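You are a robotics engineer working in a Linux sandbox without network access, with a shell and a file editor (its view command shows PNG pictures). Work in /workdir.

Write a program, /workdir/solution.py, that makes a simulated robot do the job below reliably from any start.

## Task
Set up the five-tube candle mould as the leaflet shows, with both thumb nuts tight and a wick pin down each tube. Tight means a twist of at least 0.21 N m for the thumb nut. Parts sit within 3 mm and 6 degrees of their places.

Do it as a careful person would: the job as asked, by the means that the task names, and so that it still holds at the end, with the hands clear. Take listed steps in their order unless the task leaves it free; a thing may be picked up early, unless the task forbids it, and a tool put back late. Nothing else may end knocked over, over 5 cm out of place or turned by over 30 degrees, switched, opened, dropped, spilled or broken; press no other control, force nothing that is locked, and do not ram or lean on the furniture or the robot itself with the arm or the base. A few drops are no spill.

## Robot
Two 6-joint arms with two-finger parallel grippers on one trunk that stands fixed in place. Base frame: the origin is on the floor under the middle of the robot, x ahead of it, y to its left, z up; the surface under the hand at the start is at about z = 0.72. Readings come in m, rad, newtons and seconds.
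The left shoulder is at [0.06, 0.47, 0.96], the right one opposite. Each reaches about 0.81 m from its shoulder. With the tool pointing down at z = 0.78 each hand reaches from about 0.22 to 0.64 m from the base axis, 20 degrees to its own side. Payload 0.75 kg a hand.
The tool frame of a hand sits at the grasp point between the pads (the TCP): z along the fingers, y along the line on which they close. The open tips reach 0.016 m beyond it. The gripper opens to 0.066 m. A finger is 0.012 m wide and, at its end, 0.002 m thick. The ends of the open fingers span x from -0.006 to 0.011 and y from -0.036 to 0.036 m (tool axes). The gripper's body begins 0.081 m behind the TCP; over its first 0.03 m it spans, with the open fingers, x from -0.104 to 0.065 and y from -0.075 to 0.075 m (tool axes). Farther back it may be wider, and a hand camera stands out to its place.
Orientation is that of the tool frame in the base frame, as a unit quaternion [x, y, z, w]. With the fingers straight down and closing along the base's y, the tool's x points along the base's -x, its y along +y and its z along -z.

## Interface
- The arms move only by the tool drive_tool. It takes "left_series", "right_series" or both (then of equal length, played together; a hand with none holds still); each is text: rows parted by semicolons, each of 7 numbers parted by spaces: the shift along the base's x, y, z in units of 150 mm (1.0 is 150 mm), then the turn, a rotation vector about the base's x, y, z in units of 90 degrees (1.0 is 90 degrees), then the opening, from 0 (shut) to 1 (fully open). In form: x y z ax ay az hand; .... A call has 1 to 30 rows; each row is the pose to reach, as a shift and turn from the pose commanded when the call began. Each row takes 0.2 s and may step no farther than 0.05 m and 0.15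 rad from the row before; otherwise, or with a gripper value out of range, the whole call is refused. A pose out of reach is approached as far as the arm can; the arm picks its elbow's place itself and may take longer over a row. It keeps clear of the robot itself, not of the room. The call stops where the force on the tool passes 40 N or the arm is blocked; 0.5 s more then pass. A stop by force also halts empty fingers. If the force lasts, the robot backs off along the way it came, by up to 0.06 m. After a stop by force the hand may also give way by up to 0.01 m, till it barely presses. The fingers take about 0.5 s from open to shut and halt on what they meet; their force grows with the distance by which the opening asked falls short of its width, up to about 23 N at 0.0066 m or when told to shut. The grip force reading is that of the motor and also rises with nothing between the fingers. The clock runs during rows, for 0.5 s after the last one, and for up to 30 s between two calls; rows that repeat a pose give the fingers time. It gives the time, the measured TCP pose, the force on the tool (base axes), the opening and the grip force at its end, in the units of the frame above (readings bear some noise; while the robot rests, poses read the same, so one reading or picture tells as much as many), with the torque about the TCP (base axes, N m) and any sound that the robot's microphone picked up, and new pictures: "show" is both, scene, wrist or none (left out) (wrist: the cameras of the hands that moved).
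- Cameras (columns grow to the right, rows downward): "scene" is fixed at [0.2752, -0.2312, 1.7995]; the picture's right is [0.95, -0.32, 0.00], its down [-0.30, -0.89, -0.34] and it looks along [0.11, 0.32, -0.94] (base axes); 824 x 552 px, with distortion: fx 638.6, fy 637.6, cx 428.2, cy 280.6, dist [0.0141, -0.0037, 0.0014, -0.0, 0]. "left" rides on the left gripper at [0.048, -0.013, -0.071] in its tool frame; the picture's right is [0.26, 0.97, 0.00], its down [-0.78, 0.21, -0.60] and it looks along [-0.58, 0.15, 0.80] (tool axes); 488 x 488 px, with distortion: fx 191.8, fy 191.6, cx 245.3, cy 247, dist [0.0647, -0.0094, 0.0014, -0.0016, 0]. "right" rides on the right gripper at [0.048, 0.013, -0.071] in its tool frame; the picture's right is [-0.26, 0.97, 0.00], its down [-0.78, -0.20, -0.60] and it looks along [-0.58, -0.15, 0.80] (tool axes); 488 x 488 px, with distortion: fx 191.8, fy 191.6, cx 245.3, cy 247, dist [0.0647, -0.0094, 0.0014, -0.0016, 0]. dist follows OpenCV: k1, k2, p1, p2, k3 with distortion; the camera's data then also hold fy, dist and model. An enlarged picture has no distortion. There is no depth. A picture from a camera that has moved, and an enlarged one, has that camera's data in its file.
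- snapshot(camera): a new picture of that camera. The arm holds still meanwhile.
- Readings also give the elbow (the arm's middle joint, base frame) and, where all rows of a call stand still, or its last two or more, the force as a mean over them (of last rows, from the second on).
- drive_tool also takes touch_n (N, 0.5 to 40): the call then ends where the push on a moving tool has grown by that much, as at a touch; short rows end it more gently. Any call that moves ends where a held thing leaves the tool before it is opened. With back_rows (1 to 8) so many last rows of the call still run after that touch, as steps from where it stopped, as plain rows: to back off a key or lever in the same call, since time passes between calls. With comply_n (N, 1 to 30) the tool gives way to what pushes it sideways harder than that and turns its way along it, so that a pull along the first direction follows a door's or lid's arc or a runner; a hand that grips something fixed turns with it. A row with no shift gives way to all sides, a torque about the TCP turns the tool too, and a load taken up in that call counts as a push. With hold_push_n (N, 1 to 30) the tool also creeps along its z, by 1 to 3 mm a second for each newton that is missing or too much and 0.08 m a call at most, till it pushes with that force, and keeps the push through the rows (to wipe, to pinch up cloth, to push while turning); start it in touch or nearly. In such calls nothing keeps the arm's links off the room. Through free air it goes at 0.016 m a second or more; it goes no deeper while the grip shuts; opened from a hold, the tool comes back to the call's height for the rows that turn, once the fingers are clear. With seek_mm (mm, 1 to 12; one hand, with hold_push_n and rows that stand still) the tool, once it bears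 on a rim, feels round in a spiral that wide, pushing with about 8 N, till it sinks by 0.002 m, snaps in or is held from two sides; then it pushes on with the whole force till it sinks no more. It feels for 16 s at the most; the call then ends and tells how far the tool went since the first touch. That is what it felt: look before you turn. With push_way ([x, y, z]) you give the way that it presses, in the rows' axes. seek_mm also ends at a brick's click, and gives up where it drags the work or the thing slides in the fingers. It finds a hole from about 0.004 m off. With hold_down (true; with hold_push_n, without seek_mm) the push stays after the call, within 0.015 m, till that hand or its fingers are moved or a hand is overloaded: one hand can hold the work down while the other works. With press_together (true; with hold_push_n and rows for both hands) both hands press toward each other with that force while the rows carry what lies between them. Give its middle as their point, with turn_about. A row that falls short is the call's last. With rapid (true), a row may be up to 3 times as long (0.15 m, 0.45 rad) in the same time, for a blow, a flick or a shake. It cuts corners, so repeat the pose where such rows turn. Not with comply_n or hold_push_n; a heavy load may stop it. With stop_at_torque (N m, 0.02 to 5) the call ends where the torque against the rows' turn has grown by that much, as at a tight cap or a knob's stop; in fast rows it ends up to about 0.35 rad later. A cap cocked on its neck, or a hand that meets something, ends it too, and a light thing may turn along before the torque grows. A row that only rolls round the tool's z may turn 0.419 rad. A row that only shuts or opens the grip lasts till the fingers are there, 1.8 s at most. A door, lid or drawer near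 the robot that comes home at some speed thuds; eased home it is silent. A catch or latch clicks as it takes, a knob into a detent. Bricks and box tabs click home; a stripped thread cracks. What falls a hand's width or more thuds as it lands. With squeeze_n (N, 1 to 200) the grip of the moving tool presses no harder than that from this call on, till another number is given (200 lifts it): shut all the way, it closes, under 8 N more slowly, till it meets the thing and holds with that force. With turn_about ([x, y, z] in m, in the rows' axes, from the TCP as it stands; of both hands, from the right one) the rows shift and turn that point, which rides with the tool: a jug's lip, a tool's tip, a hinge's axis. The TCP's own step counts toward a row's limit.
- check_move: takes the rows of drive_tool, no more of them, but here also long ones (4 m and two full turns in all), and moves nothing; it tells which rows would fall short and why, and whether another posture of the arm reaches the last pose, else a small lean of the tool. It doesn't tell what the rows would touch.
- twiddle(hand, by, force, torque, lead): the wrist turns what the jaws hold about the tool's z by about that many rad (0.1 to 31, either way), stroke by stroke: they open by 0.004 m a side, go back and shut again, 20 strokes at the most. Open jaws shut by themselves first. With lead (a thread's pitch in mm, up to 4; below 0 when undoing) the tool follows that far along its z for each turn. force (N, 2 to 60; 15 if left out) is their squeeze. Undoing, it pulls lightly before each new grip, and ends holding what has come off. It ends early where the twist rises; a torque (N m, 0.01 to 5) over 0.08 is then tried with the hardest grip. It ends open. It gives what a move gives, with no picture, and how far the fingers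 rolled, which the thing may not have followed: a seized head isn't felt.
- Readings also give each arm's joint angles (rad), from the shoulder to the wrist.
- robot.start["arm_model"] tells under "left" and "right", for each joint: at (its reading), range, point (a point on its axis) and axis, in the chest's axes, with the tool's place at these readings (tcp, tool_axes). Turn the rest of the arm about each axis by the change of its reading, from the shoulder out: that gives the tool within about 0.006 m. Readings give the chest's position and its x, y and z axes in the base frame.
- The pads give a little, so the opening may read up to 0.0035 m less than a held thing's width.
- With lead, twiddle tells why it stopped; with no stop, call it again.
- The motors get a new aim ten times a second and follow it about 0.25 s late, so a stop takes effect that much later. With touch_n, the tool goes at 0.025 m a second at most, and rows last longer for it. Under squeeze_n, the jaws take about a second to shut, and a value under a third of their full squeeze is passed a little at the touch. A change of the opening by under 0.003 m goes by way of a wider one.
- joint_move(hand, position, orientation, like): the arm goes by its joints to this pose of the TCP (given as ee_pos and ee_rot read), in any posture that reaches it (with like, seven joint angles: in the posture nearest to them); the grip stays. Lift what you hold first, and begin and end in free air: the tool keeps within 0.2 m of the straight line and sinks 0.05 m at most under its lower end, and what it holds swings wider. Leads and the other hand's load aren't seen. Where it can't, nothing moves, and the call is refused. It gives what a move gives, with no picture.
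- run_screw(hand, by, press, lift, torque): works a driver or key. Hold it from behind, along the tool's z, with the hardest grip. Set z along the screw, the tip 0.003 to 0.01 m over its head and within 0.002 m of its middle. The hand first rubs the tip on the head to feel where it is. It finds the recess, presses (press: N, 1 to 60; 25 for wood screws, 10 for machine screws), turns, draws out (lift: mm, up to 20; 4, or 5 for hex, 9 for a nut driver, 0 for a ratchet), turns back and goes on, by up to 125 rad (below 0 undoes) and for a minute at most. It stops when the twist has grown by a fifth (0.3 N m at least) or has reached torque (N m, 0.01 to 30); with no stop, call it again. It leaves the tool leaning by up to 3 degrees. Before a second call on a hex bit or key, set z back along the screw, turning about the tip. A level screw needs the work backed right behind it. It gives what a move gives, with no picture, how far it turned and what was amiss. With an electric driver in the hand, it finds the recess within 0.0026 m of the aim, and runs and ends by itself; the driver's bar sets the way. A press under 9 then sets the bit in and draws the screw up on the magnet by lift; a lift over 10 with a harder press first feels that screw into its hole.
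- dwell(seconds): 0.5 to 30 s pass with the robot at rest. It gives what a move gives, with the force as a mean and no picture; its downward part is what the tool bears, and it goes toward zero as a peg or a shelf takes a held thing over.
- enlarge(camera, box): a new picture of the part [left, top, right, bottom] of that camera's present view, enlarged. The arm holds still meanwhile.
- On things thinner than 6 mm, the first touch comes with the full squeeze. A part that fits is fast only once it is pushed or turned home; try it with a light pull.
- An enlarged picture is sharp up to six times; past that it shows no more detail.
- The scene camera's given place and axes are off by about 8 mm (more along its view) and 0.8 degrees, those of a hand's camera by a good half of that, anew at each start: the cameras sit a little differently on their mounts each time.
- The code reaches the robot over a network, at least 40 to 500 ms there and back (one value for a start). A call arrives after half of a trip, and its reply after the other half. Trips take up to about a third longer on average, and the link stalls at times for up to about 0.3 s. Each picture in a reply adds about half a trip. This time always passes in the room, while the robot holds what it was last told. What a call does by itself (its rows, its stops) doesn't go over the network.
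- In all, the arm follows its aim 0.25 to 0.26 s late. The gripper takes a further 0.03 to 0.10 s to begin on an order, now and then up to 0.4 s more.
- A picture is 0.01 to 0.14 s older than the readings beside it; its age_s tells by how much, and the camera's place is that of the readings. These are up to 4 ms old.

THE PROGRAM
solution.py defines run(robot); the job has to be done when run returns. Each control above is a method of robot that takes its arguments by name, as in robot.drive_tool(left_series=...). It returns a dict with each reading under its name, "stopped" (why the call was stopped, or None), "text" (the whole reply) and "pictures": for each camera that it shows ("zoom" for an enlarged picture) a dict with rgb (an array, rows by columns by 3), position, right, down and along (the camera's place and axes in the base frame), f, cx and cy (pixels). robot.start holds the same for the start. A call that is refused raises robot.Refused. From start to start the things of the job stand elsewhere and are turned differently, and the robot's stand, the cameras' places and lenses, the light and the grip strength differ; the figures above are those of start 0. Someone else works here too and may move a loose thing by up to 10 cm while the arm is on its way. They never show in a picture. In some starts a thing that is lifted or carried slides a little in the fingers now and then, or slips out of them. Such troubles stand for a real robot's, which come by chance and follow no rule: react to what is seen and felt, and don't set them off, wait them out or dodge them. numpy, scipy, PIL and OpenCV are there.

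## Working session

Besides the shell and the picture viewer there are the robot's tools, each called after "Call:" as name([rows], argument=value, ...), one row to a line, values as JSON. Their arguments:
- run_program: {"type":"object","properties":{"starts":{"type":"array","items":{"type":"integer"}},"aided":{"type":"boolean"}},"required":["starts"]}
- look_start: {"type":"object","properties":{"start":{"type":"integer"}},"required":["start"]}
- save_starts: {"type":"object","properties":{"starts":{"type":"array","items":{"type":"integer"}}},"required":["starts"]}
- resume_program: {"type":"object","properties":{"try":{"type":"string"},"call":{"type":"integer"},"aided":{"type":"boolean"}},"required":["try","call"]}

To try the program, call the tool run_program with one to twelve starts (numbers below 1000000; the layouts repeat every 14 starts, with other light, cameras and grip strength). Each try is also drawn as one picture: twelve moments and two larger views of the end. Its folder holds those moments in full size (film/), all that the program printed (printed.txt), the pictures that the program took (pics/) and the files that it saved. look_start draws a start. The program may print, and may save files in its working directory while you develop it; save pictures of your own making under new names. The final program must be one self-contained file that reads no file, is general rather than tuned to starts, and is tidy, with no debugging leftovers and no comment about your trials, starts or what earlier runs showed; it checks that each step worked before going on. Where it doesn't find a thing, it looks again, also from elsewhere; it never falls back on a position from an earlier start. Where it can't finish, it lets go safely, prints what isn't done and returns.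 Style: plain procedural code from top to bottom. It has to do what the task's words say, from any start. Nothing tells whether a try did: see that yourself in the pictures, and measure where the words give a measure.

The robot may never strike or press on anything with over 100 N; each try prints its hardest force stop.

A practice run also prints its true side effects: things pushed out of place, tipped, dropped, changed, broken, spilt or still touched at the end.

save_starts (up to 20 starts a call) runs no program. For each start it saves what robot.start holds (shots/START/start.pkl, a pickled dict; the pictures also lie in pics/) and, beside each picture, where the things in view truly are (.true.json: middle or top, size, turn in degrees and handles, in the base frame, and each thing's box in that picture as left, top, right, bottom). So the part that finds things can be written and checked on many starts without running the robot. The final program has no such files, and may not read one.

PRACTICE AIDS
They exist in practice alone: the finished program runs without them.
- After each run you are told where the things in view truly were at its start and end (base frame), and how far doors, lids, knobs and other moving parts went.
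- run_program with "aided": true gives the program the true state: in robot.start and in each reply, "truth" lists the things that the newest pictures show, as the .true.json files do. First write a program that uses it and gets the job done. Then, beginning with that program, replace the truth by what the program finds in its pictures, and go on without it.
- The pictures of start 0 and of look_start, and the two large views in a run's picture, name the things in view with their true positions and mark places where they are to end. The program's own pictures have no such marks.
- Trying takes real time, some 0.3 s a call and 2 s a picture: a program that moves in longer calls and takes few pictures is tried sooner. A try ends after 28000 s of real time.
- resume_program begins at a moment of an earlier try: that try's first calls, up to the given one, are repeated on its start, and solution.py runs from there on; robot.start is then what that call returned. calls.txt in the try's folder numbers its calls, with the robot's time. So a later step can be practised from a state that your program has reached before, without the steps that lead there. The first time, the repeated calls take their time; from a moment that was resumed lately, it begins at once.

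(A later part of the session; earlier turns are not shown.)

```bash
cd /workdir; cat src/90_run.py src/80_handle.py
```

```text
# ---------------------------------------------------------------- the job

def has_entered(thing, slot):
    """Whether a part is on its way into its seat; of a long one, one end is enough."""
    kind, ends = thing["kind"], lead_ends(thing["kind"])
    off = inv(aim_for(kind, slot)) @ thing["pose"]
    return lean_of(off) < (30 if COUNT[kind] == 1 else 8) * DEG and any(
        norm(end[:2] - ends[:, :2], axis=1).min() < 4 and -12 < end[2] < PARTS[kind]["depth"] - 2 for end in apply(off, ends))


def leave_at_halt(thing, way):
    if way["slot"] is None:
        return set_down(way["hand"], way["spot"])
    next_slot = open_slots(thing["kind"])[-1]
    set_in(way["hand"], way["slot"])
    if way["slot"] != next_slot:
        thing["slot"] = None


def move_to_halt(thing, way):
    take(way["hand"], thing, way["take"])
    leave_at_halt(thing, way)


def stand_up(thing):
    """Set a fallen part upright again."""
    locate(thing)
    way = plan_pass(thing)
    if way["cost"] == np.inf:
        forget(thing)
        raise Trouble("the hands can't stand the fallen %s up" % thing["kind"])
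    take(way["giver"], thing, thing["pose"] @ way["given"])
    pass_over(thing, way)
    leave_at_halt(thing, way)


def make_room(thing):
    """Deal with a part that no hand can bring to its place."""
    look_closer(thing["pose"][:3, 3])
    blocking = in_the_way(thing)
    for other in blocking:
        if other["kind"] != "pin":
            halt = plan_halt(other, slot_pose(other["kind"], open_slots(other["kind"])[-1]))
            if halt["cost"] < np.inf:
                return move_to_halt(other, halt)
    if thing["kind"] == "nut" and plan("nut", thing["pose"], thing["pose"], besides(thing))["cost"] == np.inf:
        return drag_out(thing)
    raise Trouble("no hand can bring the %s to its place" % thing["kind"])


def fit_one(kind):
    """Bring one more part of this kind into the mould, or at least nearer to it."""
    things = sorted(loose(kind), key=lambda t: -t["pose"][1, 3])
    things = [t for t in things if on_mould(kind, t["pose"])] or things
    if not things:
        raise Trouble("no %s is in sight" % kind)
    slots = open_slots(kind)[::-1]
    for slot in slots:
        if kind not in ("seal", "pin") and has_entered(things[0], slot):
            return screw_down(things[0], slot) if kind == "nut" else push_home(things[0], slot)
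    pairs = [(t, slots[0]) for t in things] if kind == "pin" else zip(things, slots)
    ways = [(plan(kind, t["pose"], slot_pose(kind, slot), besides(t)), t, slot) for t, slot in pairs]
    for way, thing, slot in sorted(ways, key=lambda w: w[0]["cost"]):
        if way["cost"] > (25 if kind == "pin" else 10):
            halt = plan_halt(thing, slot_pose(kind, slot))
            if halt["cost"] + 3 < way["cost"]:
                return move_to_halt(thing, halt)
        if way["cost"] < np.inf:
            take(way["hand"], thing, way["take"])
            return set_in(way["hand"], slot)
    make_room(things[0])


def lay_ready():
    """Move the trough, the bar and the nuts clear while the hands can still get at them past the mould."""
    later = [{"kind": "tube", "pose": slot_pose("tube", slot)} for slot in SOCKETS]
    for thing in loose("trough") + loose("bar") + loose("nut"):
        kind = thing["kind"]
        target = thing["pose"] if kind == "nut" else slot_pose(kind, 0)
        cost = plan(kind, thing["pose"], target, besides(thing) + later)["cost"]
        if cost > (25 if kind == "nut" else 10):
            halt = plan_halt(thing, slot_pose(kind, open_slots(kind)[0]), later)
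            if halt["cost"] < cost:
                move_to_halt(thing, halt)
        if kind != "nut":
            later.append({"kind": kind, "pose": target})


def parts_to_fit():
    return [kind for kind in PARTS for _ in range(COUNT[kind] - len(of_kind(kind)) + len(loose(kind)))]


def next_step():
    kind = parts_to_fit()[0]
    if not THINGS:
        calibrate()
    if WORLD.get("surveyed for") != kind:
        survey()
        WORLD["surveyed for"] = kind
    for hand in HANDS:
        held = ARM[hand]["held"]
        if held and held["kind"] == kind == "pin" and not held["rest"] and WORLD["setbacks"] % 2:
            for slot in open_slots(kind)[::-1]:
                if leave_pose(hand, slot_pose(kind, slot)) is not None:
                    return leave_at_halt(held, {"hand": hand, "slot": slot})
        if held:
            put_down(hand)
    if parts_to_fit()[0] != kind:
        return
    for thing in loose():
        if thing["rest"] and (thing["kind"] != "pin" or kind == "pin"):
            stand_up(thing)
    if kind == "tube" and len(open_slots(kind)) == COUNT[kind]:
        lay_ready()
    if open_slots(kind):
        fit_one(kind)


def run(robot):
    set_up(robot)
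    steps_in_vain, fewest = 0, len(parts_to_fit())
    while parts_to_fit() and steps_in_vain < 12:
        try:
            next_step()
        except (Trouble, robot.Refused) as trouble:
            print("Setback:", trouble)
            WORLD["setbacks"] += 1
            WORLD["surveyed for"] = None
        steps_in_vain += 1
        if len(parts_to_fit()) < fewest:
            steps_in_vain, WORLD["setbacks"], fewest = 0, 0, len(parts_to_fit())
    for clear in (put_down, put_down, park):
        for hand in HANDS:
            try:
                if ARM[hand]["held"] or clear is park:
                    clear(hand)
            except (Trouble, robot.Refused) as trouble:
                print("Setback:", trouble)
    print("Not done; still to be fitted: " + ", ".join(parts_to_fit()) if parts_to_fit() else "The mould is set up.")
# ---------------------------------------------------------------- taking and setting parts

def sight(hand, thing, doubt):
    """Fit a thing to a fresh picture of the hand's camera."""
    pic = look_at(hand, points_of(thing["kind"], thing["pose"]), 28)
    return fit([pic], SHAPES[thing["kind"]], thing["pose"], doubt, besides(thing))


def resight(hand, thing, doubt):
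    """Measure a thing again; one that isn't there any more is forgotten."""
    found = sight(hand, thing, doubt)
    if found["score"] < least_score(thing) - 0.08 or found["count"] < 25:
        forget(thing)
        raise Trouble("the %s is not where it was" % thing["kind"])
    thing["pose"] = found["pose"]
    return found


def sight_mould(hand, near):
    """Measure where the mould stands, as this hand sees it."""
    form, pose, held = mould_shape(), base_pose(), ARM[hand]["held"]
    if held:
        held["pose"] = tool_pose(hand) @ held["in_hand"]
    points = apply(pose, form["edges"][:, :3])
    pic = look_at(hand, points[norm(points[:, :2] - near[:2, 3], axis=1) < 130], 10)
    found = fit([pic], form, pose, spread(2, 2, 0.7, 0.15, 0.15, 0.6), loose())
    if found["score"] < 0.35:
        raise Trouble("the mould is not where it was")
    set_base(upright(found["pose"] @ inv(pose) @ near) @ inv(upright(near)) @ pose)


def sight_held(hand):
    """Measure how the part lies in the fingers, in which it may have slid up or down."""
    thing = ARM[hand]["held"]
    pic = look_at(hand, points_of(thing["kind"], tool_pose(hand) @ thing["in_hand"]), 25)
    doubt = spread(1.5, 0.4, 1.5, 1, 3, 1, inv(thing["in_hand"]) @ shift(*PAD))
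    for widen, draws, slides in ((1, 24, (0, -5, -10, 5)), (16, 120, (0,))):
        fits = [fit([pic], SHAPES[thing["kind"]], shift(z=z) @ pic["tool"] @ thing["in_hand"], doubt * widen, besides(thing), draws)
                for z in slides]
        found = max(fits, key=lambda f: f["score"] + 0.03 * (f is fits[0]))
        if found["score"] > 0.36:
            thing.update(pose=found["pose"], in_hand=inv(pic["tool"]) @ found["pose"])
            return
    raise Trouble("the %s can't be made out in the fingers" % thing["kind"])


def shut_on(hand, thing, hold, squeeze=200):
    """Shut the fingers on a point of a part, and check by their opening that they have it."""
    in_hand, width = inv(tool_pose(hand)) @ thing["pose"], PARTS[thing["kind"]]["width"]
    if not any(EMPTY_GAP < grip(hand, 0, squeeze_n=squeeze) < width + 2.5 for _ in range(2)):
        grip(hand, width + TAKE_ROOM)
        raise Trouble("the fingers have missed the %s" % thing["kind"])
    thing.update(slot=None, in_hand=shift(y=-apply(in_hand, hold)[1]) @ in_hand)
    ARM[hand]["held"] = thing


def close_in(hand, thing, tool, squeeze):
    """Come down on a part, looking for it again twice, and grip it. Gives the tool's pose."""
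    kind, way = thing["kind"], way_out(tool)
    grasp, hold = inv(thing["pose"]) @ tool, apply(inv(thing["pose"]) @ tool, PAD)
    for across in (4, 1.5):
        pose = resight(hand, thing, rest_doubt(thing, across, 1))["pose"]
        tool = pose @ grasp if COUNT[kind] == 1 or thing["rest"] else shift(*apply(pose, hold) - apply(tool, PAD)) @ tool
        if across > 2:
            go(hand, shift(*way * (22 + (kind == "tube") * 10)) @ tool)
    line_up(hand, tool, [PAD], 0, 1.0, way)
    shut_on(hand, thing, hold, squeeze)
    thing["home"] = thing["pose"]
    return tool


def seize(hand, thing, tool, squeeze=200):
    park(HANDS[hand == "left"])
    rise(hand)
    ARM[hand]["gap"] = PARTS[thing["kind"]]["width"] + TAKE_ROOM
    travel(hand, tool)
    go(hand, shift(*22 * way_out(tool) + (28 + (thing["kind"] == "tube") * 10) * UP) @ tool)
    return close_in(hand, thing, tool, squeeze)


def on_mould(kind, pose):
    return (np.abs(points_of(kind, inv(base_pose()) @ pose)[:, :2]) < [140, 35]).all(1).any()


def pin_depth(pose):
    """How deep a pin stands in the mould or in its block."""
    return PARTS["pin"]["depth"] if on_mould("pin", pose) else 42


def take(hand, thing, tool):
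    """Pick a part up. A pin is drawn out with a light grip, in which it can swivel instead of binding in its hole."""
    if thing["kind"] == "pin" and not thing["rest"]:
        tool = seize(hand, thing, tool, min(3.5 + WORLD["setbacks"], 7))
        try:
            for above in range(15, pin_depth(thing["pose"]) + 25, 20):
                go(hand, shift(z=above) @ tool, 8)
        finally:
            grip(hand, 0, squeeze_n=200)
    else:
        go(hand, shift(z=25) @ seize(hand, thing, tool), 8)
    sight_held(hand)


def carry_over(hand, target):
    """Bring the held part high over the target. Gives the tool pose in which it is to be left there."""
    planned = leave_pose(hand, target)
    if planned is None:
        raise Trouble("the %s hand can't set the %s down there" % (hand, ARM[hand]["held"]["kind"]))
    travel(hand, planned)
    sight_held(hand)
    return planned


def tool_for(hand, target, planned):
    """The tool pose nearest to the planned one that holds the part upright at the target."""
    thing = ARM[hand]["held"]
    yaw = yaw_of(inv(target) @ planned @ thing["in_hand"])
    if COUNT[thing["kind"]] == 1:
        yaw = np.pi * round(yaw / np.pi)
    return target @ turn("z", yaw) @ inv(thing["in_hand"])


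def let_go(hand):
    """Take the push off, open the fingers a little and draw them up."""
    thing, arm = ARM[hand]["held"], ARM[hand]
    tool = tool_pose(hand)
    thing["pose"], arm["held"] = tool @ thing["in_hand"], None
    go(hand, shift(z=2) @ tool)
    grip(hand, PARTS[thing["kind"]]["width"] + LEAVE_ROOM)
    if abs(tool[2, 1]) > 0.1:
        tool = shift(*18 * way_out(tool)) @ tool
        go(hand, tool, 8)
    go(hand, shift(z=35) @ tool, 8)


def lead_ends(kind):
    """The points of a part that enter the mould first."""
    return np.array([(x, 0, 0) for x in (POSTS if COUNT[kind] == 1 else [0])])


def lead_points(thing):
    return apply(thing["in_hand"], lead_ends(thing["kind"]))


def set_down(hand, spot):
    """Stand the held part on the table, or lay it there if it was picked up fallen."""
    thing = ARM[hand]["held"]
    if thing["rest"]:
        goal = spot @ inv(thing["in_hand"])
        travel(hand, goal)
    else:
        goal = tool_for(hand, spot, carry_over(hand, spot))
    go(hand, shift(z=12) @ goal)
    lower(hand, goal, [PAD])
    let_go(hand)


def put_down(hand):
    """Empty the hand: a pin goes back into the hole it came from, another part onto free table."""
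    thing = ARM[hand]["held"]
    if thing["rest"]:
        return set_down(hand, thing["home"])
    if thing["kind"] != "pin":
        spots = free_spots(thing, {hand, nearest_hand(base_pose())}, 20)
        return set_down(hand, next((spot for spot in spots if leave_pose(hand, spot) is not None), thing["home"]))
    depth = pin_depth(thing["home"])
    hole = shift(*apply(thing["home"], depth * UP) - depth * UP)
    goal = tool_for(hand, hole, carry_over(hand, hole))
    go(hand, shift(z=depth + 22) @ goal)
    sight_held(hand)
    goal = tool_for(hand, hole, goal)
    line_up(hand, goal, lead_points(thing), depth + 2.5, 0.5)
    if lower_deep(hand, goal, depth) > depth - 30:
        raise Trouble("the pin does not go back into its hole")
    let_go(hand)


def sight_seat(hand, slot, planned):
    """Measure the mould from just over the seat, or from beside it where the load or the hand's lean hides it."""
    kind = ARM[hand]["held"]["kind"]
    entry = shift(z=PARTS[kind]["depth"]) @ aim_for(kind, slot)
    over = shift(z=22) @ tool_for(hand, entry, planned)
    steps = []
    if COUNT[kind] == 1:
        eye = (inv(base_pose()) @ over @ ARM[hand]["mount"])[1, 3]
        near, far = min(2.5 * abs(eye) - 110, 0), 110 + 2.5 * abs(eye)
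        steps = [np.sign(eye) * step * base_pose()[:2, 1] for step in (near, 0.7 * near, far, 0.4 * near)]
    elif kind == "pin" and lean_of(over @ DOWN) > 30 * DEG:
        steps = [-60 * over[:2, 2]]
    views = [shift(*step) @ over for step in steps if joint_room(hand, inverse(hand, shift(*step) @ over)) > 0.02]
    go(hand, (views + [over])[0], 20)
    sight_mould(hand, entry)
    if views:
        go(hand, over, 20)


def aim_for(kind, slot):
    """Where a part has to be let go: in its seat, or a nut at the start of its thread."""
    return shift(z=THREAD * (kind == "nut")) @ slot_pose(kind, slot)


def off_seat(kind, slot, pose):
    """How far a part, at the height where it is held, is from where it belongs."""
    return apply(inv(slot_pose(kind, slot)) @ pose, PARTS[kind]["hold"] * UP) - PARTS[kind]["hold"] * UP


def sits_true(kind, slot, pose):
    off = off_seat(kind, slot, pose)
    return norm(off[:2]) < 3 and -5 < off[2] < 2.5 and lean_of(pose) < 4 * DEG


def check_seat(hand, thing, slot):
    """Look at a part that was let go, and may have tipped or dropped since; it counts as set in only where it sits true."""
    kind, others = thing["kind"], besides(thing)
    pic = look_at(hand, [points_of(kind, thing["pose"]), points_of(kind, slot_pose(kind, slot))], 28)
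    found = fit([pic], SHAPES[kind], thing["pose"], spread(1, 1, 1.5, 0.7, 0.7, 0.5), others)
    if found["score"] < 0.5 or not sits_true(kind, slot, found["pose"]):
        with suppress(Trouble):
            sight_mould(hand, thing["pose"])
        tipped = fit([pic], SHAPES[kind], thing["pose"], spread(2, 2, 3, 7, 7, 7), others)
        found = max(found, tipped, seat_fit(pic, kind, slot, others), key=lambda f: f["score"])
    thing["pose"] = found["pose"]
    if found["score"] < 0.36 or not sits_true(kind, slot, found["pose"]):
        raise Trouble("the %s does not sit in its place" % kind)
    thing.update(slot=slot, seat=shift(slot, 0, PARTS[kind]["seat"]), pose=slot_pose(kind, slot))


def straighten(hand, seat, depth):
    """Turn a part upright about where it has entered its way down to the height of a seat.

    Gives the tool's goal at the end of that way, and the height of the part's highest lead point over the seat.
    """
    thing = ARM[hand]["held"]
    with suppress(Trouble):
        sight_held(hand)
    pose = tool_pose(hand) @ thing["in_hand"]
    mouth = upright(pose @ shift(z=seat + depth - pose[2, 3]))
    goal = shift(z=seat - mouth[2, 3]) @ mouth @ inv(thing["in_hand"])
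    height = apply(tool_pose(hand), lead_points(thing))[:, 2].max() - seat
    if lean_of(pose) > 1.2 * DEG:
        go(hand, shift(z=height) @ goal, 3)
    return goal, height


def lower_deep(hand, goal, depth, stir=0.0):
    """Lower a part that has a long way in, stirring it by so many mm at the mouth. Gives the height reached.

    It first goes in a little and is looked at, as it tips in the fingers where one end only has entered.
    """
    thing = ARM[hand]["held"]
    seat = (goal @ thing["in_hand"])[2, 3]
    if stir:
        lower(hand, goal, lead_points(thing), depth - 2)
        wiggle(hand, lead_points(thing), stir)
    lower(hand, goal, lead_points(thing), depth - 7)
    for tries_left in (2, 1, 0):
        goal, height = straighten(hand, seat, depth)
        if height < depth - 3:
            height = lower(hand, goal, lead_points(thing), guided=True)
        if not (thing["kind"] == "pin" and NEAR_HOME < height < depth - 40 and tries_left):
            return height
        go(hand, shift(z=height + 30) @ goal, 8)


def set_in(hand, slot):
    """Put the held part into its seat in the mould; once it is well in, it is not pulled out again.

    A tube gets a single try, since it may have tipped its seal.
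    """
    thing = ARM[hand]["held"]
    kind, depth = thing["kind"], PARTS[thing["kind"]]["depth"]
    planned = carry_over(hand, slot_pose(kind, slot))
    for stir in (0,) if kind == "tube" else (0, 1.5, 2.5):
        sight_seat(hand, slot, planned)
        sight_held(hand)
        goal = tool_for(hand, aim_for(kind, slot), planned)
        line_up(hand, goal, lead_points(thing), depth + 2.5, PARTS[kind]["play"])
        height = lower_deep(hand, goal, depth, stir) if depth > 20 else lower(hand, goal, lead_points(thing))
        if height < (depth - 3 if COUNT[kind] == 1 else max(depth - 46, NEAR_HOME)):
            let_go(hand)
            return screw_down(thing, slot) if kind == "nut" else check_seat(hand, thing, slot)
        go(hand, shift(z=depth + 14 - height) @ tool_pose(hand), 8)
    raise Trouble("the %s does not go in" % kind)


def push_home(thing, slot):
    """Take a fresh hold of a part that has stuck on its way in, a long one near its low end, and ease it down or off."""
    kind, depth, target = thing["kind"], PARTS[thing["kind"]]["depth"], slot_pose(thing["kind"], slot)
    way = plan(kind, thing["pose"], target, besides(thing), np.clip(-2000 * thing["pose"][2, 0], -80, 80) * (COUNT[kind] == 1))
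    if way["cost"] == np.inf:
        raise Trouble("no hand gets at the %s" % kind)
    hand = way["hand"]
    seize(hand, thing, way["take"])
    goal, height = straighten(hand, target[2, 3], depth)
    if height > depth - 2:
        go(hand, shift(z=height + 14) @ goal, 4)
        return set_in(hand, slot)
    lower(hand, goal, lead_points(thing), guided=True)
    let_go(hand)
    check_seat(hand, thing, slot)


def drag_out(nut):
    """Draw a nut that no hand gets at into the open, with a pin as a hook, and put the pin back."""
    pin, way, (start, end) = plan_drag(nut)
    hand = way["hand"]
    take(hand, pin, way["take"])
    travel(hand, start)
    go(hand, shift(z=35) @ start)
    sight_held(hand)
    if norm(lead_points(pin) - PAD) > PARTS["pin"]["hold"] + 7:
        raise Trouble("the pin has slid in the fingers")
    hook = tool_for(hand, shift(z=4) @ upright(nut["pose"]), start)
    line_up(hand, hook, lead_points(pin), 14, 1.0)
    go(hand, hook, 4)
    pull = (end - hook)[:2, 3]
    go(hand, shift(*pull) @ hook, 5)
    nut["pose"] = shift(*pull) @ nut["pose"]
    go(hand, shift(*pull, 25) @ hook, 8)
    sight_held(hand)
    put_down(hand)
    survey()


def locate(thing):
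    """Measure a fallen part from two sides, as it may lean on something."""
    middle = middle_of(thing["kind"], thing["pose"])
    hand, doubt = nearest_hand(shift(*middle)), rest_doubt(thing, 5, 3, 8)
    across = (thing["pose"] @ inv(RESTS[thing["kind"]][thing["rest"]][0]))[:3, 1]
    for side in (-70, 70):
        hover(hand, middle + side * across)
        doubt = inv(inv(doubt) + resight(hand, thing, doubt)["info"] / 4) + spread(1, 1, 1, 0.3, 0.3, 0.3)


def take_over(hand, thing, grasp):
    """Grip a part that the other hand holds out, looking at it twice on the way."""
    hold = apply(grasp, PAD)
    for back, across in ((50, 4), (24, 1.5)):
        go(hand, thing["pose"] @ grasp @ shift(z=-back), 15)
        found = sight(hand, thing, spread(across, across, across, 1.5, 1.5, 1.5, shift(*hold)))
        if found["score"] < 0.36:
            raise Trouble("the %s can't be made out in the other hand" % thing["kind"])
        thing["pose"] = found["pose"]
    for back in (18, 0, 0, 0, 0):
        if norm(apply(tool_pose(hand), PAD) - apply(thing["pose"], hold)) > 1.5:
            go(hand, thing["pose"] @ grasp @ shift(z=-back), 6)
    shut_on(hand, thing, hold)


def pass_over(thing, way):
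    """Hand a part that was picked up fallen to the other hand, which takes it from its top."""
    giver, taker, gap = way["giver"], way["hand"], PARTS[thing["kind"]]["width"] + TAKE_ROOM
    park(giver)
    ARM[taker]["gap"] = gap
    travel(taker, stand_off(taker, way["meeting"] @ way["taken"] @ shift(z=-50)))
    travel(giver, stand_off(giver, way["meeting"] @ way["given"]))
    try:
        go(giver, way["meeting"] @ way["given"], 15)
        sight_held(giver)
        take_over(taker, thing, way["taken"])
        ARM[giver]["held"] = None
        thing.update(rest=0, home=way["spot"])
        grip(giver, gap)
    finally:
        empty, grasp = (giver, way["given"]) if ARM[taker]["held"] else (taker, way["taken"])
        clear = way["meeting"] @ grasp @ shift(z=-50)
        go(empty, clear, 10)
        go(empty, stand_off(empty, clear))
        park(empty)
    sight_held(taker)


def swing(hand, grasp, angle, rise, pace, **options):
    """Turn the hand about the axis of the nut that it has, or would have, in this grasp."""
    take_bearings(hand)
    way = eased(abs(angle) / pace)
    tools = tool_pose(hand) @ inv(grasp) @ turn("z", way * angle) @ shift(z=way * rise) @ grasp
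    return drive(hand, inverse(hand, tools), **options)


def screw_down(thing, slot):
    """Run a nut that stands on its post down the thread, till one fresh grip after another meets the full twist."""
    hand, grasp, start, end = plan_strokes(slot)
    park(HANDS[hand == "left"])
    rise(hand)
    ARM[hand]["gap"] = PARTS["nut"]["width"] + TAKE_ROOM
    height, stops = np.clip((thing["pose"] - slot_pose("nut", slot))[2, 3], 0, THREAD), 0
    to_turn = THREAD / PITCH * 2 * np.pi
    travel(hand, slot_pose("nut", slot) @ turn("z", start) @ grasp)
    while to_turn > -45:
        go(hand, shift(z=height + 14) @ slot_pose("nut", slot) @ turn("z", start) @ grasp, 8)
        sight_mould(hand, slot_pose("nut", slot))
        thing["pose"] = shift(z=height) @ slot_pose("nut", slot)
        found = sight(hand, thing, spread(0.5, 0.5, 2, 0.7, 0.7, 10))
        if found["score"] < 0.36:
            raise Trouble("the nut is not on its post")
        height = (found["pose"] - slot_pose("nut", slot))[2, 3]
        if stops > 2 and height < 4:
            yaw = yaw_of(inv(base_pose()) @ found["pose"])
            return thing.update(slot=slot, seat=shift(slot, 0, PARTS["nut"]["seat"]) @ turn("z", yaw), pose=found["pose"])
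        if stops > 5:
            raise Trouble("the nut binds on its thread")
        tool = shift(z=0.85 * height) @ slot_pose("nut", slot) @ turn("z", start) @ grasp
        line_up(hand, tool, [PAD], 0, 0.7)
        angle, pace = (0.9, 0.06) if stops else (1.9, 0.07) if height < 2 else (np.inf, 0.11)
        angle = min(angle, start - end)
        advance = PITCH * angle / (2 * np.pi)
        if grip(hand, 0, squeeze_n=200) > 22 and norm((tool_pose(hand) - tool)[:3, 3]) < 4.5:
            go(hand, shift(z=-1.5) @ tool_pose(hand))
            stopped = swing(hand, grasp, -angle, -advance, pace, stop_at_torque=TIGHT * (1.35 if to_turn > -18 else 1.05))
            twist = WORLD["readings"][hand + "_moment"][2] - WRIST_FRICTION
            stops = stops + 1 if stopped or twist > 1.35 * TIGHT else max(stops - 0.5 * (twist < 0.7 * TIGHT), 0)
            height, to_turn = height - advance, to_turn - angle
        else:
            to_turn -= 0.5
        grip(hand, PARTS["nut"]["width"] + TAKE_ROOM)
        turned = start - yaw_of(inv(base_pose()) @ tool_pose(hand) @ inv(grasp))
        swing(hand, grasp, (turned + 0.5) % (2 * np.pi) - 0.5, 14, 0.13)
    raise Trouble("the nut does not get tight")
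```

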